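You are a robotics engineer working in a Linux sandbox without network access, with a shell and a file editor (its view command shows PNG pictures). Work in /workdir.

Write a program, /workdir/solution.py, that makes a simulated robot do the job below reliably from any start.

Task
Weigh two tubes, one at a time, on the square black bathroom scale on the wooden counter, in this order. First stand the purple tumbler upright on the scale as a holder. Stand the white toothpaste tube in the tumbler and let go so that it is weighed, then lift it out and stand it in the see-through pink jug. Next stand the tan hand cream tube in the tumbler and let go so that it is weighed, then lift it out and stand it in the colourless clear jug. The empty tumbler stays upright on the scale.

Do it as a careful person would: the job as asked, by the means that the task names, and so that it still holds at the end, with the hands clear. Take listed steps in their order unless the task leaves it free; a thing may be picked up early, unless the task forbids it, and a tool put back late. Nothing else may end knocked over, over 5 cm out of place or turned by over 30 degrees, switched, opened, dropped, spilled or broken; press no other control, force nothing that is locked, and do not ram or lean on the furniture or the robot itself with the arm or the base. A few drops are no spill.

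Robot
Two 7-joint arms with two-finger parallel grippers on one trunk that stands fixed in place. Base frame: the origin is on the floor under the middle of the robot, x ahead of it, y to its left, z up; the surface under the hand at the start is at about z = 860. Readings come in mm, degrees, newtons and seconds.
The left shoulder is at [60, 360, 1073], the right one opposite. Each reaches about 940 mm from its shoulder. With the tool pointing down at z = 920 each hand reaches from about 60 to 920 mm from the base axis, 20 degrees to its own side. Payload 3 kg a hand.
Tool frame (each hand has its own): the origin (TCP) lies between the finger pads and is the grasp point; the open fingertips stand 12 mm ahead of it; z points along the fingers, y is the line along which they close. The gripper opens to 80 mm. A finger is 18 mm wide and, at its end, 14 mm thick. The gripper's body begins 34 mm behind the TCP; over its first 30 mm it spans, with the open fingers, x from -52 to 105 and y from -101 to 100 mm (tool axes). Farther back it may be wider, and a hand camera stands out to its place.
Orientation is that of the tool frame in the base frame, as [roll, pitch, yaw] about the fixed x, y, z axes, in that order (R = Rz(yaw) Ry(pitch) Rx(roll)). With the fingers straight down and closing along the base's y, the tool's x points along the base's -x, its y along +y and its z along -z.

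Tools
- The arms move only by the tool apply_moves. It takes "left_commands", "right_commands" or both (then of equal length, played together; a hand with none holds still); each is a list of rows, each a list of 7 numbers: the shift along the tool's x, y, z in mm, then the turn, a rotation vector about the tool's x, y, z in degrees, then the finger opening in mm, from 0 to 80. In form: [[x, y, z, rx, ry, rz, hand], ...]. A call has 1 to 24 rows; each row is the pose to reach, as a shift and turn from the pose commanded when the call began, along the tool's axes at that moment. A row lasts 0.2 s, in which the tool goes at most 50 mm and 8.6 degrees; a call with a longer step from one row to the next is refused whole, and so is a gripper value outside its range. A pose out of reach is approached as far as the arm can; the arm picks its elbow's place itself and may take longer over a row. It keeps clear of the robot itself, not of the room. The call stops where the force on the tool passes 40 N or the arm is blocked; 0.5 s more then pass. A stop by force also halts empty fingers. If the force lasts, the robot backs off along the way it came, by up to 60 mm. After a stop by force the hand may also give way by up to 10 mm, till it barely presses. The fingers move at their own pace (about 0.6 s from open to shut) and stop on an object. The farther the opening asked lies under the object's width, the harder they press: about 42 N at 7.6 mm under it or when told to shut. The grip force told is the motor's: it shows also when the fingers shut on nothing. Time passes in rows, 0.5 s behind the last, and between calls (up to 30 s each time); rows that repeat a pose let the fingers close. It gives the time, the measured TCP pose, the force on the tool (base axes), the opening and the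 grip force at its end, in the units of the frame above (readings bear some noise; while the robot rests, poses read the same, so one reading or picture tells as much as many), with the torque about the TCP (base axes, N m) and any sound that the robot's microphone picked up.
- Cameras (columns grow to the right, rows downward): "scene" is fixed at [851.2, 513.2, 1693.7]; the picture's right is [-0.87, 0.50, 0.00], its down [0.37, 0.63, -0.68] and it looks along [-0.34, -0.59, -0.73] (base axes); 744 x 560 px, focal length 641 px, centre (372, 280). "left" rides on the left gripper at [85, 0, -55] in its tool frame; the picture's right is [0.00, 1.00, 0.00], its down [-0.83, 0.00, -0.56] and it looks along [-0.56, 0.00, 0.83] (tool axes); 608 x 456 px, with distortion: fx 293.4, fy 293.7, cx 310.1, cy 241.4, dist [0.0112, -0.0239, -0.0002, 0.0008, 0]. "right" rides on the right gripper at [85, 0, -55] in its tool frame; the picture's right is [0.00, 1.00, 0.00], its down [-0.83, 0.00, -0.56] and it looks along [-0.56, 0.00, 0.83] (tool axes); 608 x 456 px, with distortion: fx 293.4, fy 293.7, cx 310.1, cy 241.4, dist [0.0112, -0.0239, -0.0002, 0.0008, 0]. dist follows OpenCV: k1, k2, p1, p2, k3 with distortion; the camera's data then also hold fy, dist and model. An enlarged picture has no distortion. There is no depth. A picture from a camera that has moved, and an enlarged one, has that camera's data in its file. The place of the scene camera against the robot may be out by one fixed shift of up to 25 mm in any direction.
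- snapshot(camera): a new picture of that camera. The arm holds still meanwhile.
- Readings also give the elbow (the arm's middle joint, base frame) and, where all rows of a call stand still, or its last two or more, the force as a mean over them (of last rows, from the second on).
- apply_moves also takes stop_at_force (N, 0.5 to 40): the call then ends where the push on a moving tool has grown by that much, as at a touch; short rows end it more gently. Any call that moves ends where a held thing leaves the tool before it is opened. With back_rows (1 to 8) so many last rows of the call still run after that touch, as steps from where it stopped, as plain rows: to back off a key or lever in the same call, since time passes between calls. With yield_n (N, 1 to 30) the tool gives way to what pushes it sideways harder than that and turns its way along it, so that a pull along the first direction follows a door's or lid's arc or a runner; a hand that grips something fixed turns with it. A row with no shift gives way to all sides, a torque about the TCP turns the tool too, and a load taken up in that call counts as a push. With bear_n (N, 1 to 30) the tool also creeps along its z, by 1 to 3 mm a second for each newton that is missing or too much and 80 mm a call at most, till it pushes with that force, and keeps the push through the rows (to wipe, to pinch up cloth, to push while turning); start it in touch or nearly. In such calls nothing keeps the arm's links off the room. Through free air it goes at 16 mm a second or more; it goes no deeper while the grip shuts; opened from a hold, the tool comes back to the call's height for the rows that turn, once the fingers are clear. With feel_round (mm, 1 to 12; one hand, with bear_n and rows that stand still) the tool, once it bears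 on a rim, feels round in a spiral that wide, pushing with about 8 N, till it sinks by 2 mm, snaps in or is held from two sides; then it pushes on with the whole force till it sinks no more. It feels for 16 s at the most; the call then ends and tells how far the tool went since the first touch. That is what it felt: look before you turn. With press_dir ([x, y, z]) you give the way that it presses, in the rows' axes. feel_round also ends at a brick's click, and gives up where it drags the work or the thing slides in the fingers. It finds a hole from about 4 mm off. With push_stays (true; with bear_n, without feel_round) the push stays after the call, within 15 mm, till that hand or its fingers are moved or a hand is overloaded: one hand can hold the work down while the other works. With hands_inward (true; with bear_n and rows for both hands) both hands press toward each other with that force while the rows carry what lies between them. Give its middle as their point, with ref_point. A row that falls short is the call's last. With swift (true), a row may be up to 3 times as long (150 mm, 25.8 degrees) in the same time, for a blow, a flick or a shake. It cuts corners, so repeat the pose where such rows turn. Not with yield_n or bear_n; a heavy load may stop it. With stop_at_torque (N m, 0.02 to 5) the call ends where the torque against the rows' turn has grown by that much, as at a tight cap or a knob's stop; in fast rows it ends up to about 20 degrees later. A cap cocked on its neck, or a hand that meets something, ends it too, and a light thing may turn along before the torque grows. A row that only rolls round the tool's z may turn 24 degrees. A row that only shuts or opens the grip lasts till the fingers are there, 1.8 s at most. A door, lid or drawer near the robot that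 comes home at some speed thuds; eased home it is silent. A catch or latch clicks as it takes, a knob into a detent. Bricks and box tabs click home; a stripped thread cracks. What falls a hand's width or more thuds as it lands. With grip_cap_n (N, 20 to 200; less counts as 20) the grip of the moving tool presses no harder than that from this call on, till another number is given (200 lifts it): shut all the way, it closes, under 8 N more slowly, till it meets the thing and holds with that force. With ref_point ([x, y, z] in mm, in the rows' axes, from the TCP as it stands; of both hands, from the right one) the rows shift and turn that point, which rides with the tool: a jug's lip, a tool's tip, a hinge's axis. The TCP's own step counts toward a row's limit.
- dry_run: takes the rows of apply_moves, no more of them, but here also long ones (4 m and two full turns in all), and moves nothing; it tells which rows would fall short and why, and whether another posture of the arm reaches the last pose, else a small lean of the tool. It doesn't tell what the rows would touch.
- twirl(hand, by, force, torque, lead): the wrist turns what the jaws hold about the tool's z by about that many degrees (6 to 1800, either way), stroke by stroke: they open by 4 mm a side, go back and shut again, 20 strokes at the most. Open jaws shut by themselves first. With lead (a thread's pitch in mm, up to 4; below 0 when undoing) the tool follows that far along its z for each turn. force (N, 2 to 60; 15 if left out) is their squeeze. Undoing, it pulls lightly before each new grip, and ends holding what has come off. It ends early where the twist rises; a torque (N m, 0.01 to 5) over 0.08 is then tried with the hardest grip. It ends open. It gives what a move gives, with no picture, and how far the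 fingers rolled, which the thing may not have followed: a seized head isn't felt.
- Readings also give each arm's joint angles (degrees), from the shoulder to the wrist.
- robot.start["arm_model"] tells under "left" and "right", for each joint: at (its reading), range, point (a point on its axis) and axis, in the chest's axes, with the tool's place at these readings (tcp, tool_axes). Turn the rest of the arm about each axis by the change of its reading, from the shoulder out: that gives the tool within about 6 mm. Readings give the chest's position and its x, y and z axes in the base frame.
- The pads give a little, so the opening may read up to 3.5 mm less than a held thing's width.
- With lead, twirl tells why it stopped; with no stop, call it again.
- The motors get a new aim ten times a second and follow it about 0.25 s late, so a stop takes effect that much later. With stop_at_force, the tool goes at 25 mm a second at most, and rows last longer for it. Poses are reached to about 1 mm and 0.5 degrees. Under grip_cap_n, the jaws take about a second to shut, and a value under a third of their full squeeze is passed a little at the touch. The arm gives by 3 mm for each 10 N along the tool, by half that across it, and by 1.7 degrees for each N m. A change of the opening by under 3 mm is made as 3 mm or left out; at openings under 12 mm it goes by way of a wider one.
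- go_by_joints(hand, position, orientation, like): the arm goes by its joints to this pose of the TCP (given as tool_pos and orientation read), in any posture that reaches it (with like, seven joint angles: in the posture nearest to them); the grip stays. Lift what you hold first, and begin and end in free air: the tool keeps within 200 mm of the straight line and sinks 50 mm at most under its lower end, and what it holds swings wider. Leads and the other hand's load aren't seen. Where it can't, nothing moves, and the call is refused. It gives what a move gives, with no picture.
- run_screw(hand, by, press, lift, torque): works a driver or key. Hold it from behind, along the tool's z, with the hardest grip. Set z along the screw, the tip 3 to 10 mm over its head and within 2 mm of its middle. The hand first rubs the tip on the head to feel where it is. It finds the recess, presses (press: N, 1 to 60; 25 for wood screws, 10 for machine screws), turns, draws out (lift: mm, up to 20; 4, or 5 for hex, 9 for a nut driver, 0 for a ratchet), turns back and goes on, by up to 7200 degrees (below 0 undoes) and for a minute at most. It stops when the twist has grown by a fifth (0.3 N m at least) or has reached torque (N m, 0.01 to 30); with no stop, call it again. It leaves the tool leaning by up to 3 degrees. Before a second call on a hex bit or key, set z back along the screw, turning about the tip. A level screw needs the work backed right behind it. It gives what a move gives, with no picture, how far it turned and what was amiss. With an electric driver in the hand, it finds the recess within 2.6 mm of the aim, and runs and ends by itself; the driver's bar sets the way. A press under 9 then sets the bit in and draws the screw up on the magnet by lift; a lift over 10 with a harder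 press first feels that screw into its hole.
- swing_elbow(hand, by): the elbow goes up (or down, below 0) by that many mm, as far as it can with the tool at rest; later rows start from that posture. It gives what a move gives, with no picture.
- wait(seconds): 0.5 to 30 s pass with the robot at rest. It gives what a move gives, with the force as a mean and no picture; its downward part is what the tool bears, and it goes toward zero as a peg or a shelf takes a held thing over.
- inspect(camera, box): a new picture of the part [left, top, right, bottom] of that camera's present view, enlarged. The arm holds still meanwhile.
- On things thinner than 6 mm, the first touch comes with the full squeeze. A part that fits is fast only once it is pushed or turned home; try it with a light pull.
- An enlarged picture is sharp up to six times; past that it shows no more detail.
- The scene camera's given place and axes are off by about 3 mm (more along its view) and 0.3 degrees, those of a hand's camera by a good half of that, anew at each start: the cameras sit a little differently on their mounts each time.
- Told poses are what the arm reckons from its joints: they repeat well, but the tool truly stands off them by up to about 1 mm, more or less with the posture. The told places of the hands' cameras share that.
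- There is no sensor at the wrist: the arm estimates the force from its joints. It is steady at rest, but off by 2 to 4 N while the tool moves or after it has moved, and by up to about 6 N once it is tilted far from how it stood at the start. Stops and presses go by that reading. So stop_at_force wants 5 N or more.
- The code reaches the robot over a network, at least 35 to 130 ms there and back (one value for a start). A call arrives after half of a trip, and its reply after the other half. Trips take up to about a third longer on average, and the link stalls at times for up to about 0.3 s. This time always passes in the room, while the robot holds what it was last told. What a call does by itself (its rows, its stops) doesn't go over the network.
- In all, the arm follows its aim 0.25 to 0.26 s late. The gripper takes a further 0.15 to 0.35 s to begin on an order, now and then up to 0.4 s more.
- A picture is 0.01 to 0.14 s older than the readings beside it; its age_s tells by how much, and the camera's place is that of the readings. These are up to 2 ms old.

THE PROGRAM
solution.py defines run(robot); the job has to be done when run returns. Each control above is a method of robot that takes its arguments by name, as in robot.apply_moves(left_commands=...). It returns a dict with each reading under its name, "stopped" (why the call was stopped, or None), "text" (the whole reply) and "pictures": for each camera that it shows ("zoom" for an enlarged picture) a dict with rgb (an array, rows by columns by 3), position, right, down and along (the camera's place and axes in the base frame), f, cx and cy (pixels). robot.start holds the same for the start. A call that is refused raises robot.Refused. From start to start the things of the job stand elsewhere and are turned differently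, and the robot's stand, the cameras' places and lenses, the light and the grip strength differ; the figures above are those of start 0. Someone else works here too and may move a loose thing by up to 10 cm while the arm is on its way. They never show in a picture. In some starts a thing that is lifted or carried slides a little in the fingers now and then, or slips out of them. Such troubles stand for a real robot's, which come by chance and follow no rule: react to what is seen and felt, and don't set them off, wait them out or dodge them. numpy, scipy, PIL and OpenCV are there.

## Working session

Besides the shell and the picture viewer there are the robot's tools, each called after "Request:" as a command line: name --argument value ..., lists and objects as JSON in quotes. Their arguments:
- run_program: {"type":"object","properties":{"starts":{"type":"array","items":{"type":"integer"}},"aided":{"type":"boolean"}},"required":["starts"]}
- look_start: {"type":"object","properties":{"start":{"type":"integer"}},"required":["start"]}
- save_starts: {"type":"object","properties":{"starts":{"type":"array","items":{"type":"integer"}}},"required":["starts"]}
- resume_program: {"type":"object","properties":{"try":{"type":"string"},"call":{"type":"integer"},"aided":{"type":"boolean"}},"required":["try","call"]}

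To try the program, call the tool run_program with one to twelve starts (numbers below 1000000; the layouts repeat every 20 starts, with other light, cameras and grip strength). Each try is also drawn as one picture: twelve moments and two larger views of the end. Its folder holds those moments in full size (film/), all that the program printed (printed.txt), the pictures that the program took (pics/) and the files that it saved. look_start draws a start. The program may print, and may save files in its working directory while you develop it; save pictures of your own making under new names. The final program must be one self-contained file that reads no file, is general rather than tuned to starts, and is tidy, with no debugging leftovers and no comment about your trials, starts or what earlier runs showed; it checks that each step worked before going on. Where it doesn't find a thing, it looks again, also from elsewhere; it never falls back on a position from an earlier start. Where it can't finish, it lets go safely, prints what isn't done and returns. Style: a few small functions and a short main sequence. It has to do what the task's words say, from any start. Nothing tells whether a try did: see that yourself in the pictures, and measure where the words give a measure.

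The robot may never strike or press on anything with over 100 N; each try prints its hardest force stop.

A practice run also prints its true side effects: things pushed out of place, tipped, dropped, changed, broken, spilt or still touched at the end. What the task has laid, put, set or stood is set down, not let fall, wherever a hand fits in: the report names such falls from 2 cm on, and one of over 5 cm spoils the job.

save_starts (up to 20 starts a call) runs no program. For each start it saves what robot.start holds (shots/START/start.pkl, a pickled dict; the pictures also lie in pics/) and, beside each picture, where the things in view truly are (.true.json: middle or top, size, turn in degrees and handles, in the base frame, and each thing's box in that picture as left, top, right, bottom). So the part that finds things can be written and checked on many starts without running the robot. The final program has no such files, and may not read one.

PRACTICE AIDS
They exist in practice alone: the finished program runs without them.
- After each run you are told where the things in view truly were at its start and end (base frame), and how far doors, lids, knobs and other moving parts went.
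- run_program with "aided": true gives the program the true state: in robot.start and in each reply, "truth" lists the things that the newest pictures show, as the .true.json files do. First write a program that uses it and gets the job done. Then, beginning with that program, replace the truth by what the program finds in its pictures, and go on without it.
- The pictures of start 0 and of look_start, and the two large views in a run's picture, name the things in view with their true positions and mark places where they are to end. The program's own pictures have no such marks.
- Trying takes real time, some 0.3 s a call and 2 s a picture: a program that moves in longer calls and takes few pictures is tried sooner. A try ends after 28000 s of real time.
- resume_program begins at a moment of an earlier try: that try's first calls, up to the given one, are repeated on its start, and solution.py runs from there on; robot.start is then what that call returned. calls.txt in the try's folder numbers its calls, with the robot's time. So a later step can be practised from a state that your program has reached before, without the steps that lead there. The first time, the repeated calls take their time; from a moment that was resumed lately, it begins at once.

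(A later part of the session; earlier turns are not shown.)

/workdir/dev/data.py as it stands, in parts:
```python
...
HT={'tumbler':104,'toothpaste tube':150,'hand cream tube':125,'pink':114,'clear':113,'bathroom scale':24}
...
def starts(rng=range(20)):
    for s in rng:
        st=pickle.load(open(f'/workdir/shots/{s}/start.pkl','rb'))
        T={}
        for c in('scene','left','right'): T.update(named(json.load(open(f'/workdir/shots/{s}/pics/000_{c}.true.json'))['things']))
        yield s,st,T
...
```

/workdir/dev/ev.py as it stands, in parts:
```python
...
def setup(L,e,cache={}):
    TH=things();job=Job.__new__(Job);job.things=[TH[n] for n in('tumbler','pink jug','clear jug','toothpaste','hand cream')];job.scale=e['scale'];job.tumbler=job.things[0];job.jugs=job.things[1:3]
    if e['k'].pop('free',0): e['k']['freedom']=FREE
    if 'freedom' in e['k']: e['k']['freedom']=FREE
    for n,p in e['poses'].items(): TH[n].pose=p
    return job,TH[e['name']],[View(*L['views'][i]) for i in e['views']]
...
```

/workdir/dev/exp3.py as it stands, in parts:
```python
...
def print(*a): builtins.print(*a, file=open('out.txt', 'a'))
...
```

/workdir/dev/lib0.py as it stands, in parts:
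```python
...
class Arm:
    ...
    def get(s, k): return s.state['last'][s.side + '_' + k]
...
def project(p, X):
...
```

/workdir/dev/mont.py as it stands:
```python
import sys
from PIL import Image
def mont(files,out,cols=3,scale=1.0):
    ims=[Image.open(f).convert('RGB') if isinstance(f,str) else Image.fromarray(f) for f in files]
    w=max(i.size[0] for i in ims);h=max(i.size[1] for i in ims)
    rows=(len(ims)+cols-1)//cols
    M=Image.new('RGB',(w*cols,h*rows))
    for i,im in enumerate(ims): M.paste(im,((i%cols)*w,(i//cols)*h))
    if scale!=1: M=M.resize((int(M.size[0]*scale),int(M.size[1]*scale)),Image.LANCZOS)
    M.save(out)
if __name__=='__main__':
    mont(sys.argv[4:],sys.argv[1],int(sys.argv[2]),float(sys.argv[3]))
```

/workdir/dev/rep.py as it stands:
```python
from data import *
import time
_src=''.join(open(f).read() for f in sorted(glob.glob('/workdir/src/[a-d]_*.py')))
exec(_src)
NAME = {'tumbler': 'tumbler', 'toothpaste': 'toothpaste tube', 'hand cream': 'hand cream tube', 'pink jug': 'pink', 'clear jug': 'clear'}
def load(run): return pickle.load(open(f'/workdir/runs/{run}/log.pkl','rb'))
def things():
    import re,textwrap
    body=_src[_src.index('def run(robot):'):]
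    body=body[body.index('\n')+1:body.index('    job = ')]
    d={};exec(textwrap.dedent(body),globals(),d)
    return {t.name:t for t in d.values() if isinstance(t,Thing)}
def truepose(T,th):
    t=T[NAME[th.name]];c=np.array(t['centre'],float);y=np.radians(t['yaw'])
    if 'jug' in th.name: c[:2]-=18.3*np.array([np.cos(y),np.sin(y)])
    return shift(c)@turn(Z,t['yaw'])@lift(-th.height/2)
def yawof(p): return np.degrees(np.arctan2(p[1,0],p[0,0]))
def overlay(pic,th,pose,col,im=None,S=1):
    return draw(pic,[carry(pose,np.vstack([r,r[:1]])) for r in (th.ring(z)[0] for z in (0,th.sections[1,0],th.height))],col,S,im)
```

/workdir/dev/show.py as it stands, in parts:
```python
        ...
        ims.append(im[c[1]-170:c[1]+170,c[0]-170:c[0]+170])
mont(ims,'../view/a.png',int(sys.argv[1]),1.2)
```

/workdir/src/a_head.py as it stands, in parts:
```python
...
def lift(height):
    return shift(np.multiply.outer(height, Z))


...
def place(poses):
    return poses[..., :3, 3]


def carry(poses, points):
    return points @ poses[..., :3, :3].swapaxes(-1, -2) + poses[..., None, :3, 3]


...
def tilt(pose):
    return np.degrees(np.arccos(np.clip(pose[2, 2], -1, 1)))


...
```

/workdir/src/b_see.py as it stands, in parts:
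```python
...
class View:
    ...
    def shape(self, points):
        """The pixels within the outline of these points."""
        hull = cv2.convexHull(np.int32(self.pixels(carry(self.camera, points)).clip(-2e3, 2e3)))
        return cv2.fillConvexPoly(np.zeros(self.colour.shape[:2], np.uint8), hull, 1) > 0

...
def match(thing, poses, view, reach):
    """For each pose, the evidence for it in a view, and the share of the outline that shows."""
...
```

```bash
cd /workdir && cut -c1-170 runs/016_start106/out.txt | grep -v "see clear jug n\(6\|1\)" | sed -n 25,150p
```

```text
 190.9    see toothpaste n1 v26+2 free q0.92  1s
 190.9    see tumbler n1369 v26+2  q0.49  1s
 190.9 aim toothpaste -> tumbler [ 612. -214. 1023.] [129.  -9.   0.] gap 8.3
 200.7    stop stopped in row 11 (right hand): the force on the tool changed by as mu [611.7, -214.1, 1023.7]
 200.7 lower True 0.7 gap 8.2 None
 203.5    see tumbler n81 v28+2  q0.44  0s
 203.5    see toothpaste n1 v28+2 fix q0.76  0s
 213.4    by joints right [11.6, -35.0, -30.7, 125.4, 1.2, 83.6, -84.9]
 213.4 plan toothpaste -> pink jug ('left', array([ 610., -211., 1024.]), array([-53., -32.,   0.]))
 224.0    see tumbler n81 v30+2  q0.47  0s
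 224.0    see toothpaste n1 v30+2 fix q0.95  0s
 225.8    see tumbler n81 v32+2  q0.46  0s
 225.8    see toothpaste n1 v32+2 fix q1.01  0s
 231.3 picked toothpaste gap 8.6 
 231.3 aim toothpaste -> pink jug [ 769.   29. 1000.] [-42. -32.   0.] gap 8.6
 237.1    see toothpaste n1 v34+2 free q0.57  0s
 237.1    see pink jug n1369 v34+2  q0.24  0s
 237.1 aim toothpaste -> pink jug [ 770.   30. 1004.] [-43. -30.   1.] gap 8.5
 248.1    stop stopped in row 16 (left hand): the force on the tool changed by as muc [770.0, 29.3, 1000.7]
 248.1 lower True -3.3 gap 8.5 None
 251.1    see toothpaste n486 v36+2  q0.36  1s
 256.9 plan hand cream -> tumbler ('right', array([596., 155., 979.]), array([ 63., -24.,   0.]))
 264.2    see hand cream n486 v38+2  q0.40  1s
 266.2    see hand cream n486 v40+2  q0.43  1s
 271.6 picked hand cream gap 8.2 
 271.6 aim hand cream -> tumbler [ 611. -209. 1007.] [130. -24.   0.] gap 8.2
 279.4    see hand cream n1 v42+2 free q0.94  1s
 279.4    see tumbler n1369 v42+2  q0.50  1s
 279.4 aim hand cream -> tumbler [ 613. -214. 1007.] [130. -24.   1.] gap 8.2
 289.5    stop stopped in row 13 (right hand): the force on the tool changed by as mu [612.1, -214.6, 1006.7]
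 289.5 lower True -0.5 gap 8.2 None
 292.5    see tumbler n81 v44+2  q0.47  1s
 292.5    see hand cream n1 v44+2 fix q0.90  0s
 302.3    by joints right [11.5, -34.8, -30.6, 125.2, 1.4, 83.8, -84.9]
 302.3 plan hand cream -> clear jug ('left', array([ 612., -211., 1007.]), array([-50., -32.,   0.]))
 309.9    see tumbler n81 v46+2  q0.48  1s
 309.9    see hand cream n1 v46+2 fix q0.74  0s
 311.8    see tumbler n81 v48+2  q0.52  1s
 311.8    see hand cream n1 v48+2 fix q1.14  0s
 317.1 picked hand cream gap 8.2 
 317.1 aim hand cream -> clear jug [786. 220. 983.] [-50. -32.   0.] gap 8.2
 325.4    see hand cream n1 v50+2 free q0.48  1s
 325.4 aim hand cream -> clear jug [797. 250. 974.] [-52. -33.   3.] gap 8.0
 328.1    see hand cream n1 v52+2 free q0.50  0s
 328.1 aim hand cream -> clear jug [786. 215. 974.] [-52. -32.   3.] gap 8.0
 330.7    see hand cream n1 v54+2 free q0.47  0s
 330.7 aim hand cream -> clear jug [797. 249. 975.] [-52. -32.   3.] gap 8.0
 333.4    see hand cream n1 v56+2 free q0.49  1s
 333.4 aim hand cream -> clear jug [787. 215. 974.] [-52. -32.   3.] gap 8.0
 336.0    see hand cream n1 v58+2 free q0.48  0s
 336.0 aim hand cream -> clear jug [797. 248. 974.] [-52. -32.   3.] gap 8.0
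 338.7    see hand cream n1 v60+2 free q0.49  0s
 338.7 aim hand cream -> clear jug [787. 214. 974.] [-52. -32.   3.] gap 8.0
 338.7 ## Looking again: the hand cream would not go down.
 338.7 aim hand cream -> upright on the counter [620. 281. 970.] [-52. -32.   3.] gap 8.0
 344.6    see hand cream n1 v62+2 free q0.50  0s
 344.6 aim hand cream -> upright on the counter [620. 280. 971.] [-52. -32.   2.] gap 8.0
 349.5    stop stopped in row 7 (left hand): the force on the tool changed by as much [619.9, 280.2, 978.7]
 349.5 lower True 8.0 gap 8.0 None
 360.1    by joints left [13.4, -35.2, -31.9, 125.0, 0.2, 83.9, -83.9]
 378.6    see tumbler n6496 v64+4  q0.49  3s
 378.6    see pink jug n6496 v64+4  q0.35  3s
 378.6    see hand cream n37164 v64+4  q0.36  7s
 378.6    see toothpaste n36888 v64+4  q0.43  7s
 469.2 plan hand cream -> clear jug ('left', array([622., 285., 979.]), array([-51., -32.,   0.]))
 506.1    see hand cream n486 v76+2  q0.37  0s
 508.8    see hand cream n486 v78+2  q0.37  0s
 508.8 ## Looking again: the hand cream is not where it was.
 532.2    see tumbler n6496 v80+4  q0.50  1s
 532.2    see pink jug n6496 v80+4  q0.35  1s
 532.2    see hand cream n37164 v80+4  q0.35  7s
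 532.2    see toothpaste n36888 v80+4  q0.44  7s
 622.9 plan hand cream -> clear jug ('left', array([624., 287., 979.]), array([-51., -32.,   0.]))
 659.8    see hand cream n486 v92+2  q0.37  0s
 661.8    see hand cream n486 v94+2  q0.37  0s
 661.8 ## Looking again: the hand cream is not where it was.
 685.1    see tumbler n6496 v96+4  q0.48  1s
 685.1    see pink jug n6496 v96+4  q0.34  1s
 685.1    see hand cream n37170 v96+4  q0.34  8s
 685.1    see toothpaste n36894 v96+4  q0.42  8s
 776.9 plan hand cream -> clear jug ('left', array([623., 286., 979.]), array([-46., -24.,  -0.]))
 813.5    see hand cream n486 v108+2  q0.28  0s
 815.4    see hand cream n486 v110+2  q0.34  0s
 817.0    see hand cream n486 v112+2  q0.36  0s
 822.1 picked hand cream gap 7.8 
 822.1 aim hand cream -> clear jug [785. 220. 983.] [-48. -24.  -0.] gap 7.8
 826.9    see hand cream n1 v114+2 free q0.44  0s
 826.9 aim hand cream -> clear jug [787. 211. 975.] [-49. -24.   0.] gap 7.7
 828.6    see hand cream n1 v116+2 free q0.51  0s
 828.6 aim hand cream -> clear jug [798. 249. 974.] [-49. -23.   1.] gap 7.7
 831.1    see hand cream n1 v118+2 free q0.51  0s
 831.1 aim hand cream -> clear jug [787. 208. 974.] [-49. -23.   2.] gap 7.7
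 833.7    see hand cream n1 v120+2 free q0.51  0s
 833.7 aim hand cream -> clear jug [796. 240. 974.] [-49. -23.   2.] gap 7.7
 836.2    see hand cream n1 v122+2 free q0.50  0s
 836.2 aim hand cream -> clear jug [789. 212. 973.] [-49. -23.   2.] gap 7.7
 838.6    see hand cream n1 v124+2 free q0.51  0s
 838.6 aim hand cream -> clear jug [786. 209. 973.] [-49. -23.   2.] gap 7.7
 847.8    stop stopped in row 7 (left hand): the force on the tool changed by as much [786.3, 209.0, 983.1]
 847.8 lower True 9.7 gap 7.7 None
 850.8    see hand cream n486 v126+2  q0.37  0s
 872.3    see tumbler n6496 v128+4  q0.49  2s
 872.3    see pink jug n6496 v128+4  q0.35  2s
 872.3    see toothpaste n37170 v128+4  q0.43  8s
 872.3    see hand cream n37170 v128+4  q0.46  8s
 962.4 ## Done.
```

```bash
cd /workdir && for s in 100 101 102 103 104 105 106 108 109; do echo "== $s"; for n in "clear jug" "pink jug"; do echo -n "$n: "; grep "see $n" runs/016_start$s/out.txt | grep -v free | awk '{printf "%s/%s/%s ", $5,$6,$7}'; echo; done; done; cat dev/data.py dev/ev.py
```

```text
== 100
clear jug: n6496/v2+4/q0.38 n1369/v42+2/q0.51 n1369/v44+2/q0.53 n6496/v48+4/q0.39 
pink jug: n6496/v2+4/q0.45 n1369/v26+2/q0.38 n6496/v48+4/q0.44 
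== 101
clear jug: n6496/v2+4/q0.29 n6496/v2+8/q0.35 n6496/v14+4/q0.32 n6496/v14+8/q0.34 n1369/v60+2/q0.51 n6496/v64+4/q0.33 n6496/v64+8/q0.34 
pink jug: n6496/v2+4/q0.34 n6496/v14+4/q0.35 n1369/v42+2/q0.45 n1369/v44+2/q0.46 n6496/v64+4/q0.42 
== 102
clear jug: n6496/v2+4/q0.36 n6496/v10+4/q0.38 n6496/v34+4/q0.38 n1369/v60+2/q0.50 n6496/v64+4/q0.38 
pink jug: n6496/v2+4/q0.44 n6496/v10+4/q0.40 n6496/v34+4/q0.43 n1369/v42+2/q0.45 n6496/v64+4/q0.45 
== 103
clear jug: n6496/v2+4/q0.37 n1369/v42+2/q0.47 n6496/v46+4/q0.36 
pink jug: n6496/v2+4/q0.44 n1369/v26+2/q0.43 n6496/v46+4/q0.42 
== 104
clear jug: n6496/v2+4/q0.37 n6496/v18+4/q0.38 n6496/v50+4/q0.39 n6496/v66+4/q0.39 n6496/v74+4/q0.38 n1369/v92+2/q0.49 n1369/v94+2/q0.49 n6496/v98+4/q0.38 
pink jug: n6496/v2+4/q0.42 n6496/v18+4/q0.43 n1369/v42+2/q0.51 n6496/v50+4/q0.43 n6496/v66+4/q0.43 n6496/v74+4/q0.41 n6496/v98+4/q0.43 
== 105
clear jug: n6496/v2+4/q0.35 n6496/v18+4/q0.37 n6496/v64+4/q0.39 n1369/v72+2/q0.38 n6496/v76+4/q0.40 n1369/v84+2/q0.39 n6496/v88+4/q0.39 
pink jug: n6496/v2+4/q0.41 n6496/v18+4/q0.41 n1369/v44+2/q0.50 n1369/v46+2/q0.48 n6496/v64+4/q0.39 n6496/v76+4/q0.43 n6496/v88+4/q0.43 
== 106
clear jug: n6496/v2+4/q0.30 n6496/v2+8/q0.31 n6496/v2+12/q0.31 n1369/v50+2/q0.37 n1369/v52+2/q0.41 n1369/v54+2/q0.38 n1369/v56+2/q0.39 n1369/v58+2/q0.37 n1369/v60+2/q0.40 n6496/v64+4/q0.31 n6496/v64+8/q0.31 n6496/v64+12/q0.32 n6496/v80+4/q0.31 n6496/v80+8/q0.31 n6496/v80+12/q0.31 n6496/v96+4/q0.31 n6496/v96+8/q0.31 n6496/v96+12/q0.31 n1369/v114+2/q0.39 n1369/v116+2/q0.35 n1369/v118+2/q0.32 n1369/v120+2/q0.35 n1369/v122+2/q0.33 n1369/v124+2/q0.39 n6496/v128+4/q0.31 n6496/v128+8/q0.31 n6496/v128+12/q0.32 
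pink jug: n6496/v2+4/q0.30 n6496/v2+8/q0.31 n6496/v2+12/q0.32 n1369/v34+2/q0.24 n6496/v64+4/q0.35 n6496/v80+4/q0.35 n6496/v96+4/q0.34 n6496/v128+4/q0.35 
== 108
clear jug: n6496/v2+4/q0.34 n1369/v50+2/q0.45 n1369/v52+2/q0.46 n6496/v56+4/q0.36 
pink jug: n6496/v2+4/q0.38 n1369/v34+2/q0.37 n6496/v56+4/q0.41 
== 109
clear jug: n6496/v2+4/q0.37 n6496/v10+4/q0.37 n1369/v50+2/q0.47 n6496/v54+4/q0.38 
pink jug: n6496/v2+4/q0.44 n6496/v10+4/q0.42 n1369/v34+2/q0.55 n6496/v54+4/q0.44 
import sys,glob,json,pickle,numpy as np
sys.path.insert(0,'/workdir/dev')
from geo import *
def named(things):
    T={}
    for t in things:
        n=t['name']
        if n=='water mug': n='pink' if t['size'][1]>115 else 'clear'
        T[n]=t
    return T
HT={'tumbler':104,'toothpaste tube':150,'hand cream tube':125,'pink':114,'clear':113,'bathroom scale':24}
def true_pose(T,n):
    t=T[n];c=np.array(t['centre'],float);y=np.radians(t['yaw'])
    if n in('pink','clear'): c[:2]-=18.3*np.array([np.cos(y),np.sin(y)])
    c[2]=t['foot_top_z'][0]
    return c,t['yaw']
def starts(rng=range(20)):
    for s in rng:
        st=pickle.load(open(f'/workdir/shots/{s}/start.pkl','rb'))
        T={}
        for c in('scene','left','right'): T.update(named(json.load(open(f'/workdir/shots/{s}/pics/000_{c}.true.json'))['things']))
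        yield s,st,T
def logs(pat='/workdir/runs/00[456]_start*/log.pkl'):
    for f in sorted(glob.glob(pat)):
        L=pickle.load(open(f,'rb'))
        if L: yield f.split('/')[-2],L
from rep import *
import collections, multiprocessing as mp
cv2.setNumThreads(1)
def kind(e):
    t=e['truth'][NAME[e['name']]]
    if any(h[0]==e['name'] for h in e['held'].values()): return 'held'
    if t.get('tilt',0)>4: return 'fallen'
    if e['name'] in('toothpaste','hand cream'): return {860:'bench',864:'jug',888:'tumb'}[min((860,864,888),key=lambda z:abs(z-t['foot_top_z'][0]))]
    if e['held']: return 'holder'
    return 'free'
def setup(L,e,cache={}):
    TH=things();job=Job.__new__(Job);job.things=[TH[n] for n in('tumbler','pink jug','clear jug','toothpaste','hand cream')];job.scale=e['scale'];job.tumbler=job.things[0];job.jugs=job.things[1:3]
    if e['k'].pop('free',0): e['k']['freedom']=FREE
    if 'freedom' in e['k']: e['k']['freedom']=FREE
    for n,p in e['poses'].items(): TH[n].pose=p
    return job,TH[e['name']],[View(*L['views'][i]) for i in e['views']]
def one(run):
    import rep
    L=load(run);res=[];orig=rep.search;last={}
    def spy(*a,**k): r=orig(*a,**k);last['r']=r;return r
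    rep.search=spy
    for i,e in enumerate(L['events']):
        if e['kind']!='track' or NAME[e['name']] not in e['truth']: continue
        k=kind(e)
        if k=='fallen': continue
        job,th,V=setup(L,e);tp=truepose(e['truth'],th)
        if norm(place(tp-th.pose))>25: continue
        job.track(th,V,**e['k']);p,q=last['r']
        foot=place(p-tp);top=place((p-tp)@lift(th.height))
        if k=='held': last['foot']=foot
        if k=='holder' and 'foot' in last: top=foot-last['foot']
        res.append((e['name'][:5]+' '+k,run[4:],i,q,norm(foot[:2]),norm(top[:2]),foot[2],abs((yawof(p)-yawof(tp)+90)%180-90) if th.cap else 0,tilt(p)))
    rep.search=orig
    return res
if __name__=='__main__':
    runs=[r.split('/')[-1] for pat in sys.argv[1:] for r in sorted(glob.glob('/workdir/runs/'+pat))]
    R=sum(mp.Pool(2).map(one,runs,1),[]);G=collections.defaultdict(list)
    for r in R: G[r[0]].append(r)
    for k in sorted(G):
        a=np.array([r[3:] for r in G[k]]);w=G[k][a[:,0].argmin()];w2=G[k][a[:,1].argmax()]
        f=lambda c:f"{np.median(abs(a[:,c])):.1f}/{abs(a[:,c]).max():.1f}"
        print(f"{k:13s} n{len(a):3d} q min {a[:,0].min():.2f} med {np.median(a[:,0]):.2f} foot {f(1)} top {f(2)} z {f(3)} yaw {f(4)} tilt {f(5)} worst {w[1]}:{w[2]} {w2[1]}:{w2[2]}")
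```

```bash
cd /workdir && for s in 104 105; do echo == $s;  cut -c1-150 runs/016_start$s/out.txt | grep -v "see \(clear\|pink\) jug" | grep -B8 -A14 "##" | grep -v "^--" | head -120; done
```

```text
== 104
  63.4 lower True 3.1 gap 61.4 None
  66.3    see tumbler n81 v12+2  q0.52  1s
  66.3 plan toothpaste -> tumbler ('right', array([586.,  54., 996.]), array([45., -8.,  0.]))
  73.4    see toothpaste n486 v14+2  q0.48  1s
  75.2    see toothpaste n486 v16+2  q0.51  1s
  80.2 picked toothpaste gap 8.6 
  80.2 aim toothpaste -> tumbler [ 610. -217. 1024.] [-48.  -8.   0.] gap 8.6
  83.2    stop stopped in row 9 (right hand): the held thing left the tool; the comma [643.4, -29.3, 1046.5]
  83.2 ## Looking again: the toothpaste slipped from the fingers.
 107.5    see tumbler n6496 v18+4  q0.49  1s
 107.5    see toothpaste n36822 v18+4  q0.17  7s
 107.5    see toothpaste n36 v18+4 fix q-0.48  0s
 107.5    see toothpaste n1728 v18+4 free q0.23  2s
 107.5    see toothpaste n144936 v18+4 free q0.56  30s
 107.5    see hand cream n36864 v18+4  q0.36  9s
 107.5 plan toothpaste -> upright on the counter ('right', array([687., -89., 887.]), array([ 80., -22.,  -0.]))
 143.8    see toothpaste n81 v22+2  q0.64  1s
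 145.4    see toothpaste n81 v24+2  q0.64  0s
 151.5 picked toothpaste gap 37.0 
 151.5 aim toothpaste -> upright on the counter [618.  -3. 920.] [197.  65.  -0.] gap 37.0
 163.4    see toothpaste n1 v26+2 free q0.45  1s
 163.4 aim toothpaste -> upright on the counter [619.  -1. 914.] [192.  61.  -5.] gap 37.0
 167.6    stop stopped in row 4 (right hand): the force on the tool changed by as muc [620.1, -0.6, 926.4]
 238.9 lower True 3.4 gap 6.6 None
 241.8    see toothpaste n486 v44+2  q0.42  1s
 241.8 plan hand cream -> tumbler ('right', array([575., 137., 979.]), array([ -4., -16.,   0.]))
 247.2    see hand cream n486 v46+2  q0.37  1s
 249.8    see hand cream n486 v48+2  q0.38  0s
 254.8 picked hand cream gap 7.6 
 254.8 aim hand cream -> tumbler [ 612. -221. 1007.] [-42. -16.   0.] gap 7.6
 257.6    stop stopped in row 7 (right hand): the held thing left the tool; the comma [631.8, 37.6, 998.3]
 257.6 ## Looking again: the hand cream slipped from the fingers.
 268.6    by joints right [12.3, -35.0, -31.3, 125.1, 1.0, 83.8, -84.5]
 284.7    see tumbler n6496 v50+4  q0.50  2s
 284.7    see hand cream n37140 v50+4  q0.12  7s
 284.7    see hand cream n36 v50+4 fix q-0.44  0s
 284.7    see hand cream n1728 v50+4 free q0.09  2s
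 284.7    see hand cream n146208 v50+4 free q0.34  42s
 284.7    see toothpaste n36864 v50+4  q0.40  15s
 284.7 plan hand cream -> upright on the counter ('right', array([620.,  23., 877.]), array([111., -22.,   0.]))
 321.3    see hand cream n81 v54+2  q0.34  1s
 323.1    see hand cream n81 v56+2  q0.29  1s
 328.9 picked hand cream gap 36.0 
 328.9 aim hand cream -> upright on the counter [619.  40. 910.] [130.  73.   0.] gap 36.0
 336.8    see hand cream n1 v58+2 free q0.44  1s
 336.8 aim hand cream -> upright on the counter [618.  44. 909.] [133.  74.   3.] gap 35.6
 342.2    stop stopped in row 12 (right hand): the force on the tool changed by as mu [618.1, 44.0, 908.6]
 342.2 lower True -0.6 gap 35.6 None
 346.5    see hand cream n486 v60+2  q0.36  0s
 346.5 plan hand cream -> tumbler ('right', array([617.,  41., 979.]), array([52., -8.,  0.]))
 359.7    see hand cream n486 v62+2  q0.37  0s
 361.5    see hand cream n486 v64+2  q0.33  1s
 361.5 ## Looking again: the hand cream is not where it was.
 386.5    see tumbler n6496 v66+4  q0.50  2s
 386.5    see hand cream n37128 v66+4  q0.43  12s
 386.5    see toothpaste n36852 v66+4  q0.41  7s
 386.5 plan hand cream -> tumbler ('right', array([619.,  42., 979.]), array([49., -8.,  0.]))
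 414.9    see hand cream n486 v70+2  q0.36  1s
 416.6    see hand cream n486 v72+2  q0.38  0s
 421.6 picked hand cream gap 7.6 
 421.6 aim hand cream -> tumbler [ 611. -217. 1007.] [135.  -8.   0.] gap 7.6
 423.9    stop stopped in row 6 (right hand): the held thing left the tool; the comma [633.1, -43.8, 997.9]
 423.9 ## Looking again: the hand cream slipped from the fingers.
 446.6    see tumbler n6496 v74+4  q0.50  3s
 446.6    see hand cream n37140 v74+4  q0.43  8s
 446.6    see toothpaste n36846 v74+4  q0.42  8s
 446.6 plan hand cream -> tumbler ('right', array([621.,  13., 979.]), array([79., -8., -0.]))
 476.3    see hand cream n486 v78+2  q0.38  0s
 478.1    see hand cream n486 v80+2  q0.38  1s
 483.0 picked hand cream gap 6.9 
 483.0 aim hand cream -> tumbler [ 612. -216. 1007.] [131.  -8.   0.] gap 6.9
 488.4    see hand cream n1 v82+2 free q0.85  0s
 488.4    see tumbler n1369 v82+2  q0.53  0s
 488.4 aim hand cream -> tumbler [ 614. -222. 1003.] [131.  -7.   0.] gap 6.9
 490.0    see hand cream n1 v84+2 free q0.85  0s
 490.0    see tumbler n1369 v84+2  q0.52  0s
 490.0 aim hand cream -> tumbler [ 614. -222. 1004.] [141.  -7.  -0.] gap 6.9
 535.5    see hand cream n1 v94+2 free q0.55  0s
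 535.5 aim hand cream -> clear jug [748. 176. 981.] [-43. -31.  -2.] gap 8.2
 545.5    stop stopped in row 12 (left hand): the force on the tool changed by as muc [747.6, 176.2, 982.4]
 545.5 lower True 1.0 gap 8.2 None
 548.4    see hand cream n486 v96+2  q0.48  0s
 569.5    see tumbler n6496 v98+4  q0.50  2s
 569.5    see toothpaste n37140 v98+4  q0.41  8s
 569.5    see hand cream n37140 v98+4  q0.48  7s
 569.5 ## Done.
== 105
  64.5 lower True 0.2 gap 60.1 None
  67.5    see tumbler n81 v12+2  q0.54  1s
  67.5 plan toothpaste -> tumbler ('right', array([628., 110., 996.]), array([-13., -24.,   0.]))
  75.1    see toothpaste n486 v14+2  q0.43  0s
  77.0    see toothpaste n486 v16+2  q0.45  1s
  82.0 picked toothpaste gap 9.0 
  82.0 aim toothpaste -> tumbler [ 611. -262. 1024.] [-44. -24.  -0.] gap 9.0
  88.7    stop stopped in row 9 (right hand): the held thing left the tool; the comma [624.8, -187.3, 1146.1]
  88.7 ## Looking again: the toothpaste slipped from the fingers.
 112.4    see tumbler n6496 v18+4  q0.49  5s
 112.4    see toothpaste n36876 v18+4  q0.17  23s
 112.4    see toothpaste n36 v18+4 fix q-0.28  0s
 112.4    see toothpaste n1728 v18+4 free q0.23  5s
 112.4    see toothpaste n145152 v18+4 free q0.59  42s
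 112.4    see hand cream n36852 v18+4  q0.39  7s
 112.4 plan toothpaste -> upright on the counter ('right', array([601., -75., 878.]), array([116.,  44.,   0.]))
 149.4    see toothpaste n81 v22+2  q0.51  1s
 151.2    see toothpaste n81 v24+2  q0.62  1s
 157.2 picked toothpaste gap 38.0 
 157.2 aim toothpaste -> upright on the counter [618. -11. 920.] [ 32. -52.  -0.] gap 38.0
 168.2    see toothpaste n1 v26+2 free q0.53  0s
 168.2 aim toothpaste -> upright on the counter [620. -14. 918.] [ 32. -52.  -0.] gap 37.8
 173.3    stop stopped in row 9 (right hand): the force on the tool changed by as muc [620.4, -13.3, 922.5]
 302.9 plan hand cream -> clear jug ('left', array([ 612., -262., 1007.]), array([-48., -32.,   0.]))
 313.1    see tumbler n81 v60+2  q0.52  0s
 313.1    see hand cream n1 v60+2 fix q1.00  0s
 314.8    see tumbler n81 v62+2  q0.52  1s
 314.8    see hand cream n1 v62+2 fix q1.46  0s
 319.3 picked hand cream gap 8.0 
 319.3 aim hand cream -> clear jug [755. 142. 983.] [-48. -32.  -0.] gap 8.0
 321.8    stop stopped in row 5 (left hand): the held thing left the tool; the comman [612.0, -262.2, 1105.3]
 321.8 ## Looking again: the hand cream slipped from the fingers.
 346.4    see tumbler n6496 v64+4  q0.41  4s
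 346.4    see hand cream n37140 v64+4  q0.22  16s
 346.4    see hand cream n36 v64+4 fix q1.07  0s
 346.4    see toothpaste n37140 v64+4  q0.45  15s
 346.4 plan hand cream -> clear jug ('right', array([ 622., -275., 1007.]), array([105., -32.,   0.]))
 373.4    see tumbler n81 v68+2  q0.43  1s
 373.4    see hand cream n1 v68+2 fix q0.77  0s
 375.2    see tumbler n81 v70+2  q0.47  1s
 375.2    see hand cream n1 v70+2 fix q0.84  0s
 379.7 picked hand cream gap 8.4 
 379.7 aim hand cream -> clear jug [755. 142. 983.] [ 35. -32.  -0.] gap 8.4
 387.7    see hand cream n1 v72+2 free q0.49  0s
 387.7 ## Looking again: there is no room to set the hand cream down.
 387.7 aim hand cream -> upright on the counter [624.  -6. 976.] [ 35. -29.   0.] gap 8.4
 393.7    see hand cream n1 v74+2 free q0.43  0s
 393.7 aim hand cream -> upright on the counter [624.  -6. 978.] [ 35. -29.  -0.] gap 8.2
 399.7    stop stopped in row 13 (right hand): the force on the tool changed by as mu [624.5, -5.3, 978.8]
 399.7 lower True 0.6 gap 8.2 None
 409.9    by joints right [16.3, -36.5, -33.8, 125.2, -1.3, 83.7, -82.4]
 427.4    see tumbler n6496 v76+4  q0.50  2s
 427.4    see hand cream n37176 v76+4  q0.46  8s
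 427.4    see toothpaste n36894 v76+4  q0.50  12s
 427.4 plan hand cream -> clear jug ('left', array([617., -13., 979.]), array([ 41., -16.,   0.]))
 457.1    see hand cream n486 v80+2  q0.39  0s
 458.9    see hand cream n486 v82+2  q0.39  1s
 463.4 picked hand cream gap 7.8 
 463.4 aim hand cream -> clear jug [754. 141. 983.] [ 20. -16.   0.] gap 7.8
 468.4 aim hand cream -> clear jug [753. 141. 983.] [ 10. -15.  -0.] gap 7.8
 478.9    stop stopped in row 13 (left hand): the force on the tool changed by as muc [753.2, 140.5, 982.8]
 478.9 lower True 0.3 gap 7.8 None
 481.9    see hand cream n486 v86+2  q0.46  1s
 488.8    by joints left [13.5, -35.1, -32.0, 124.9, 0.2, 84.1, -84.0]
 505.5    see tumbler n6496 v88+4  q0.49  4s
 505.5    see toothpaste n37164 v88+4  q0.49  9s
 505.5    see hand cream n37164 v88+4  q0.46  8s
 505.5 ## Done.
```

```bash
cd /workdir/dev && cat geo.py && cat > see.py <<'E'
"""replay logged track/find events without truth: see.py cols run:event ..."""
from ev import *
import rep
def replay(L,i):
    e=L['events'][i];job,th,V=setup(L,e);last=[];orig=rep.search
    def spy(*a,**k): r=orig(*a,**k);last.append(r);return r
    rep.search=spy
    before=th.pose
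    getattr(job,e['kind'])(th,V,**e['k']);rep.search=orig
    return e,job,th,V,before,last
if __name__=='__main__':
    ims=[];cache={}
    for a in sys.argv[2:]:
        run,i=a.split(':');L=cache.get(run) or cache.setdefault(run,load(run))
        e,job,th,V,before,last=replay(L,int(i));p=th.pose
        print(a,e['name'],[round(float(r[1]),2) for r in last],place(p).round(1),round(yawof(p)),'before',None if before is None else (place(before).round(1),round(yawof(before))),[np.round(match(th,np.array([p,p if before is None else before]),v,1.5),2).T.tolist() for v in V])
        for v,j in zip(V,e['views']):
            pic=L['views'][j][0];im=pic['rgb'].copy();im[(v.depth<1e4)&(np.indices(v.depth.shape).sum(0)%8==0)]=(255,255,0)
            if before is not None: im=overlay(pic,th,before,(0,255,0),im)
            im=overlay(pic,th,p,(255,0,0),im)
            c=project(pic,carry(p,th.hull)).mean(0).astype(int).clip((200,200),np.maximum(np.array(im.shape[1::-1])-200,200))
            im=im[c[1]-200:c[1]+200,c[0]-200:c[0]+200];ims.append(cv2.resize(im,(400,400)))
    mont(ims,'../view/a.png',int(sys.argv[1]),1.0)
E
python - <<'E'
from rep import *
L=load('016_start106')
for i,e in enumerate(L['events']): print(i,e['kind'],e['name'],e['views'][0],end=' | ')
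E
```

```text
import sys; sys.path.insert(0,'/workdir/dev')
from lib0 import *
from mont import mont
def ring(p,R,z,a,b,n=48):
    t=np.linspace(0,2*np.pi,n+1)
    return p+np.stack([a*np.cos(t),b*np.sin(t),np.full_like(t,z)],-1)@R.T
def draw(pic,polys,col=(0,255,0),S=1,im=None):
    if im is None: im=cv2.resize(pic['rgb'],None,fx=S,fy=S,interpolation=cv2.INTER_CUBIC)
    for P in polys:
        uv=(project(pic,P)*S-0.5)
        cv2.polylines(im,[np.round(uv*16).astype(np.int32)],False,col,1,cv2.LINE_AA,4)
    return im
def Rz(y): return Rot.from_euler('z',y,degrees=True).as_matrix()
if __name__=='__main__':
    log=pickle.load(open('runs/002_start0/log.pkl','rb'))
    ims=[]
    def tube(H): return [(0,16,16),(18,16,16),(18,19,19)]+[(18+t*(H-18),19+8*t,19-18.3*t) for t in (.25,.5,.75,1)]
    S={'toothpaste tube':([541,99,860],109,tube(150)),'hand cream tube':([512,193,860],163,tube(125)),
       'clear':([697,183,860],0,[(0,40,40),(113,52.5,52.5)]),'tumbler':([481,-139,860],0,[(0,25,25),(104,30,30),(104,27,27)]),'pink':([700,-91,860],0,[(0,48,48),(114,62.5,62.5)])}
    for tag,p,z,_ in log[:5]:
        c,y,sec=S[tag]
        ims.append(draw(z,[ring(np.array(c),Rz(y),*s) for s in sec]))
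    mont(ims,'view/a.png',3)
0 find tumbler 2 | 1 find pink jug 2 | 2 find clear jug 2 | 3 find toothpaste 2 | 4 find hand cream 2 | 5 find pink jug 2 | 6 find clear jug 2 | 7 find pink jug 2 | 8 find clear jug 2 | 9 track tumbler 14 | 10 track tumbler 16 | 11 track tumbler 18 | 12 track tumbler 20 | 13 track toothpaste 22 | 14 track toothpaste 24 | 15 track toothpaste 26 | 16 track tumbler 26 | 17 track toothpaste 28 | 18 track tumbler 28 | 19 track toothpaste 30 | 20 track tumbler 30 | 21 track toothpaste 32 | 22 track tumbler 32 | 23 track toothpaste 34 | 24 track pink jug 34 | 25 track toothpaste 36 | 26 track hand cream 38 | 27 track hand cream 40 | 28 track hand cream 42 | 29 track tumbler 42 | 30 track hand cream 44 | 31 track tumbler 44 | 32 track hand cream 46 | 33 track tumbler 46 | 34 track hand cream 48 | 35 track tumbler 48 | 36 track hand cream 50 | 37 track clear jug 50 | 38 track hand cream 52 | 39 track clear jug 52 | 40 track hand cream 54 | 41 track clear jug 54 | 42 track hand cream 56 | 43 track clear jug 56 | 44 track hand cream 58 | 45 track clear jug 58 | 46 track hand cream 60 | 47 track clear jug 60 | 48 track hand cream 62 | 49 find tumbler 64 | 50 find pink jug 64 | 51 find clear jug 64 | 52 find hand cream 64 | 53 find toothpaste 64 | 54 find clear jug 64 | 55 find clear jug 64 | 56 track hand cream 76 | 57 track hand cream 78 | 58 find tumbler 80 | 59 find pink jug 80 | 60 find clear jug 80 | 61 find hand cream 80 | 62 find toothpaste 80 | 63 find clear jug 80 | 64 find clear jug 80 | 65 track hand cream 92 | 66 track hand cream 94 | 67 find tumbler 96 | 68 find pink jug 96 | 69 find clear jug 96 | 70 find hand cream 96 | 71 find toothpaste 96 | 72 find clear jug 96 | 73 find clear jug 96 | 74 track hand cream 108 | 75 track hand cream 110 |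 76 track hand cream 112 | 77 track hand cream 114 | 78 track clear jug 114 | 79 track hand cream 116 | 80 track clear jug 116 | 81 track hand cream 118 | 82 track clear jug 118 | 83 track hand cream 120 | 84 track clear jug 120 | 85 track hand cream 122 | 86 track clear jug 122 | 87 track hand cream 124 | 88 track clear jug 124 | 89 track hand cream 126 | 90 find tumbler 128 | 91 find pink jug 128 | 92 find clear jug 128 | 93 find toothpaste 128 | 94 find hand cream 128 | 95 find clear jug 128 | 96 find clear jug 128 | 
```

```bash
cd /workdir/dev && r=016_start106 && python see.py 4 $r:37 $r:39 $r:24 $r:57
```

```text
016_start106:37 clear jug [0.37] [798. 253. 860.] 0 before (array([785.5, 219.7, 860. ]), 0) [[[-0.01, 0.15], [0.06, 0.19]], [[0.24, 0.47], [0.15, 0.36]]]
016_start106:39 clear jug [0.41] [787.2 219.1 860. ] 0 before (array([798., 253., 860.]), 0) [[[0.13, 0.37], [-0.03, 0.19]], [[0.14, 0.28], [0.23, 0.45]]]
016_start106:24 pink jug [0.24] [770.7  29.1 860. ] 0 before (array([769.3,  28.5, 860. ]), 0) [[[0.06, 0.18], [0.05, 0.18]], [[0.08, 0.26], [0.05, 0.26]]]
016_start106:57 hand cream [0.37] [622.9 282.  860. ] 130 before (array([627. , 301.6, 860. ]), 134) [[[0.42, 0.98], [0.05, 0.98]], [[0.31, 0.97], [0.49, 0.94]]]
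```

View /workdir/view/a.png

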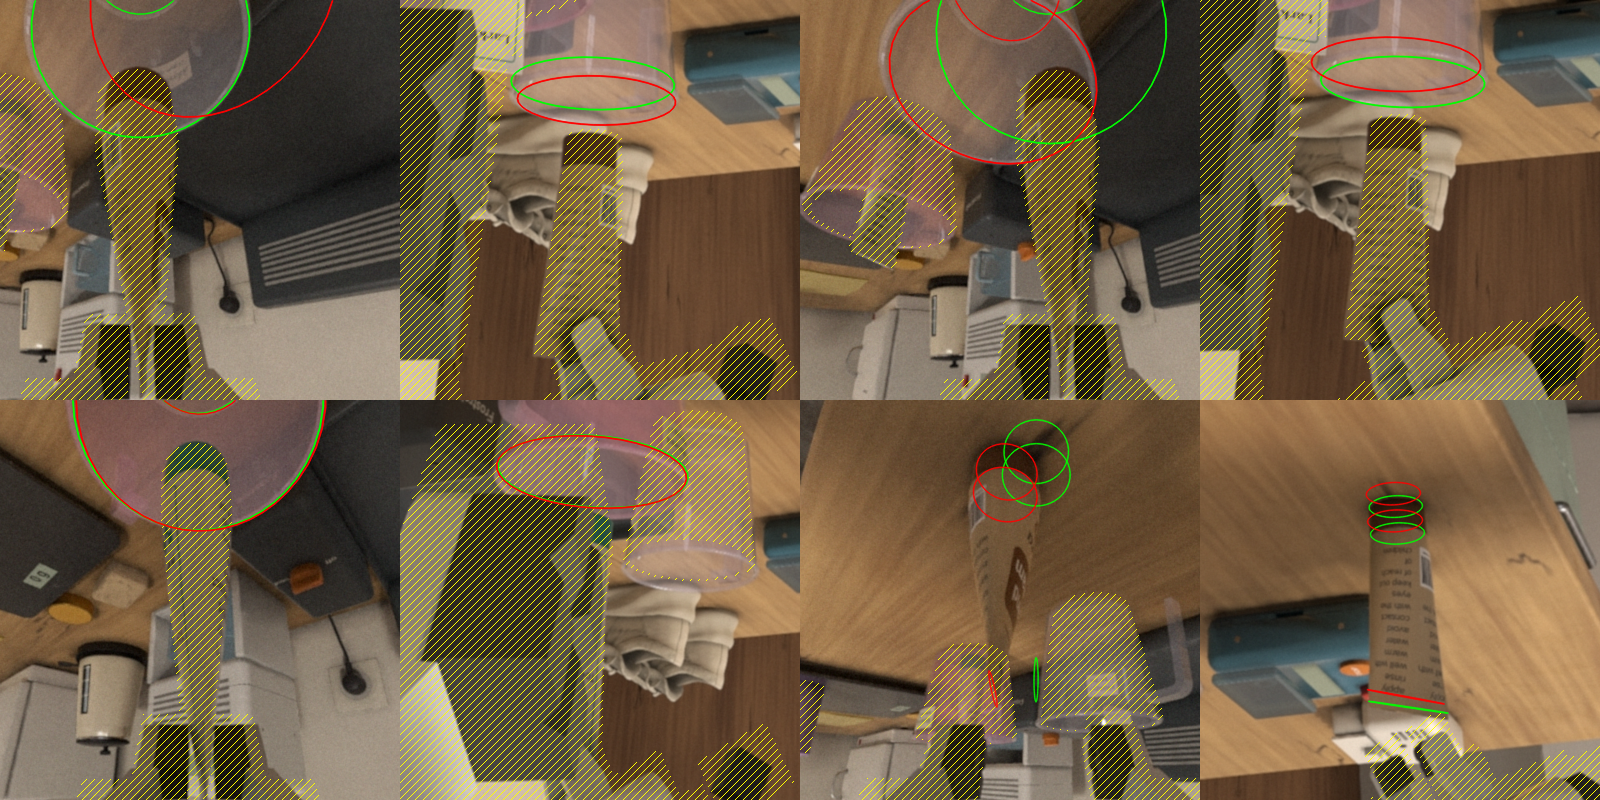

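```bash
cd /workdir/dev && python - <<'E'
from rep import *
L=load('016_start107')
for i,e in enumerate(L['events'][:34]): print(i,e['kind'],e['name'],e['views'][0],end=' | ')
TH=things();th=TH['tumbler']
for i in (17,18,19,25):
    p=L['events'][i]['poses']['tumbler'];print(i,place(p@lift(52)).round(),p[:3,2].round(2))
E
r=016_start107; python see.py 4 $r:17 $r:18; ls ../runs/$r/film
```

```text
0 find tumbler 2 | 1 find pink jug 2 | 2 find clear jug 2 | 3 find toothpaste 2 | 4 find hand cream 2 | 5 find clear jug 2 | 6 find clear jug 2 | 7 track tumbler 14 | 8 track tumbler 16 | 9 find tumbler 18 | 10 find pink jug 18 | 11 find clear jug 18 | 12 find toothpaste 18 | 13 find hand cream 18 | 14 find clear jug 18 | 15 find clear jug 18 | 16 track tumbler 30 | 17 track tumbler 32 | 18 find tumbler 34 | 19 find pink jug 34 | 20 find clear jug 34 | 21 find toothpaste 34 | 22 find hand cream 34 | 23 find clear jug 34 | 24 find clear jug 34 | 25 find tumbler 46 | 26 find pink jug 46 | 27 find clear jug 46 | 28 find toothpaste 46 | 29 find hand cream 46 | 30 find clear jug 46 | 31 find clear jug 46 | 32 find tumbler 58 | 33 find pink jug 58 | 17 [ 659. -139.  892.] [ 0.96 -0.28  0.05]
18 [ 659. -139.  892.] [ 0.95 -0.29  0.05]
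19 [ 686. -136.  891.] [ 0.73 -0.68  0.06]
25 [ 686. -136.  891.] [ 0.73 -0.68  0.06]
016_start107:17 tumbler [0.63] [ 609.8 -123.3  889.5] 73 before (array([ 609.2, -124.4,  889.5]), 74) [[[0.58, 0.92], [0.56, 0.92]], [[0.34, 0.53], [0.34, 0.51]]]
016_start107:18 tumbler [0.17, 0.63] [647.8 -99.9 885.9] 47 before (array([ 609.6, -123.6,  889.5]), 73) [[[0.38, 0.61], [-0.05, 0.79]], [[0.25, 0.4], [0.14, 0.42]], [[0.46, 0.75], [-0.05, 0.76]], [[0.4, 0.67], [-0.01, 0.74]]]
00_0s.png
01_58s.png
02_111s.png
03_143s.png
04_240s.png
05_330s.png
06_453s.png
07_645s.png
08_831s.png
09_1071s.png
10_1307s.png
11_1640s.png
```

View /workdir/view/a.png

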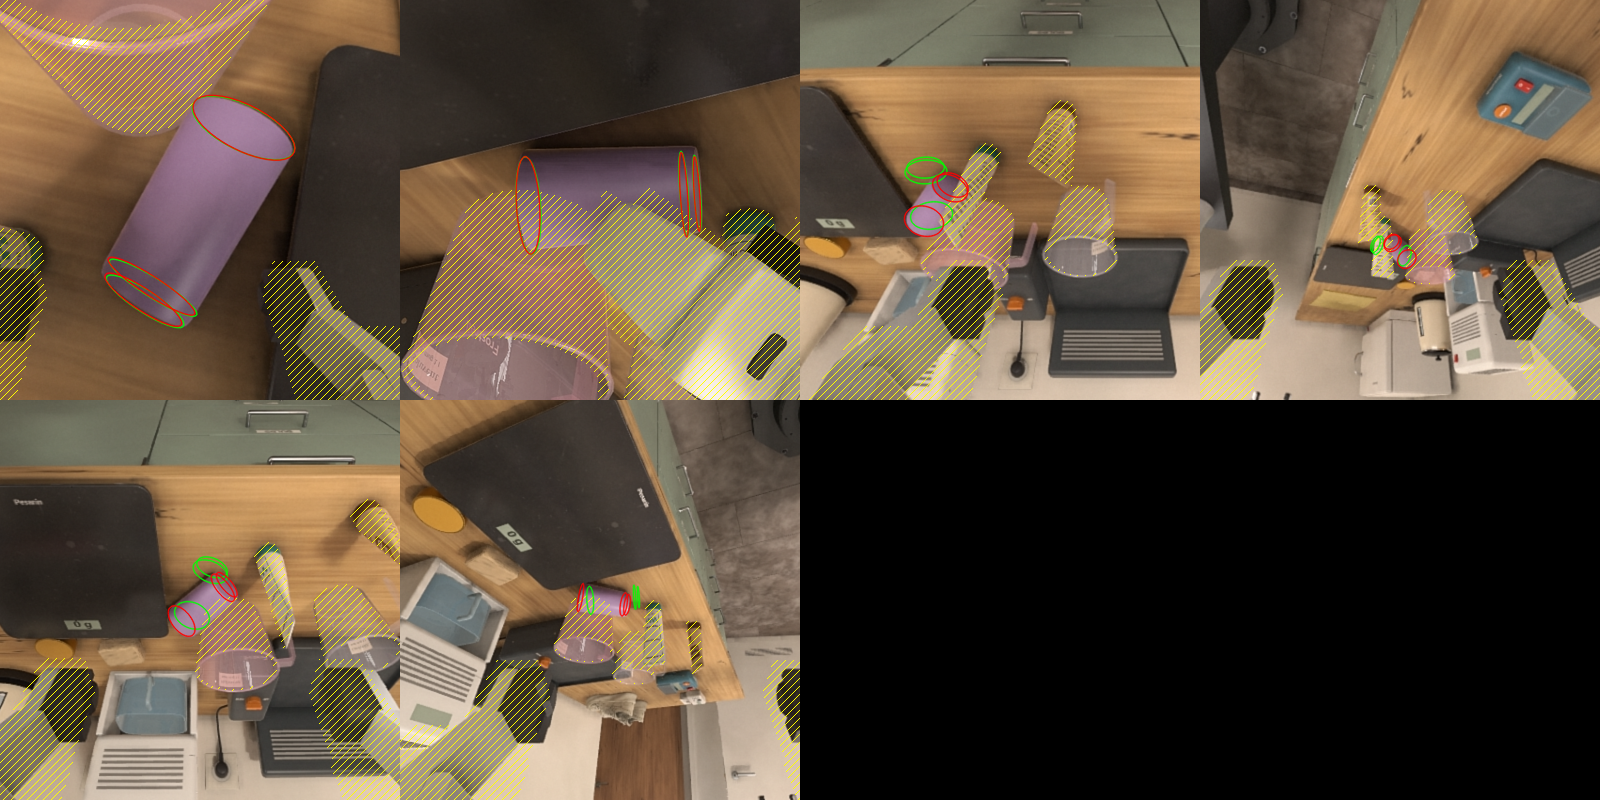

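```bash
cd /workdir/dev && cat > addtruth.py <<'E'
"""give unaided logs a truth for things at their start or end places"""
from rep import *
END={100:((537,-271),(699,-86,160),(698,182,131)),101:((609,-214),(802,-41,18),(726,240,-47)),102:((580,-223),(750,-42,6),(719,223,-46)),103:((609,-212),(754,9,-53),(702,218,-45)),
104:((612,-218),(801,-42,29),(744,175,-38)),105:((621,-275),(790,-94,-147),(753,142,10)),106:((612,-212),(769,32,-43),(790,214,132)),108:((591,-234),(754,-41,8),(684,163,-46)),109:((581,-234),(752,-42,9),(752,163,-43)),107:None}
ST={s:T for s,st,T in starts()}
for s,end in END.items():
    f=f'/workdir/runs/016_start{s}/log.pkl';L=pickle.load(open(f,'rb'));T0=ST[s%20]
    if s==107: L['events']=L['events'][:25];L['views']=L['views'][:46]
    for e in L['events']:
        T={k:T0[k] for k in('pink','clear')}
        for j,n in enumerate(('tumbler','toothpaste','hand cream')):
            p=e['poses'][n];t0=T0[NAME[n]];held=any(h[0]==n for h in e['held'].values())
            if held: continue
            if p is None and e['views'][0]==2: T[NAME[n]]=t0
            if p is None or tilt(p)>10: continue
            if norm(p[:2,3]-t0['centre'][:2])<12 and p[2,3]<870 and not(n=='tumbler' and s in(101,102,109)): T[NAME[n]]=t0
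            elif end and norm(p[:2,3]-end[j][:2])<20 and not(n=='tumbler' and s==105 and e['views'][0]<64):
                z=884 if j==0 else 864
                T[NAME[n]]=dict(centre=[*end[j][:2],z+HT[NAME[n]]/2],yaw=end[j][2] if j else 0,foot_top_z=[z,0],tilt=0)
        e['truth']=T
    pickle.dump(L,open(f,'wb'))
E
python addtruth.py; ls ../runs/00[456]*/log.pkl | wc -l; time python ev.py '00[456]_*' '016_*'
```

```text
23multiprocessing.pool.RemoteTraceback: 
"""
Traceback (most recent call last):
  File "/workdir/dev/ev.py", line 22, in one
    for i,e in enumerate(L['events']):
                         ~^^^^^^^^^^
TypeError: list indices must be integers or slices, not str
"""

The above exception was the direct cause of the following exception:

Traceback (most recent call last):
  File "/workdir/dev/ev.py", line 37, in <module>
    R=sum(mp.Pool(2).map(one,runs,1),[]);G=collections.defaultdict(list)
          ~~~~~~~~~~~~~~^^^^^^^^^^^^
TypeError: list indices must be integers or slices, not str

real	0m42.204s
user	1m18.278s
sys	0m1.348s
```

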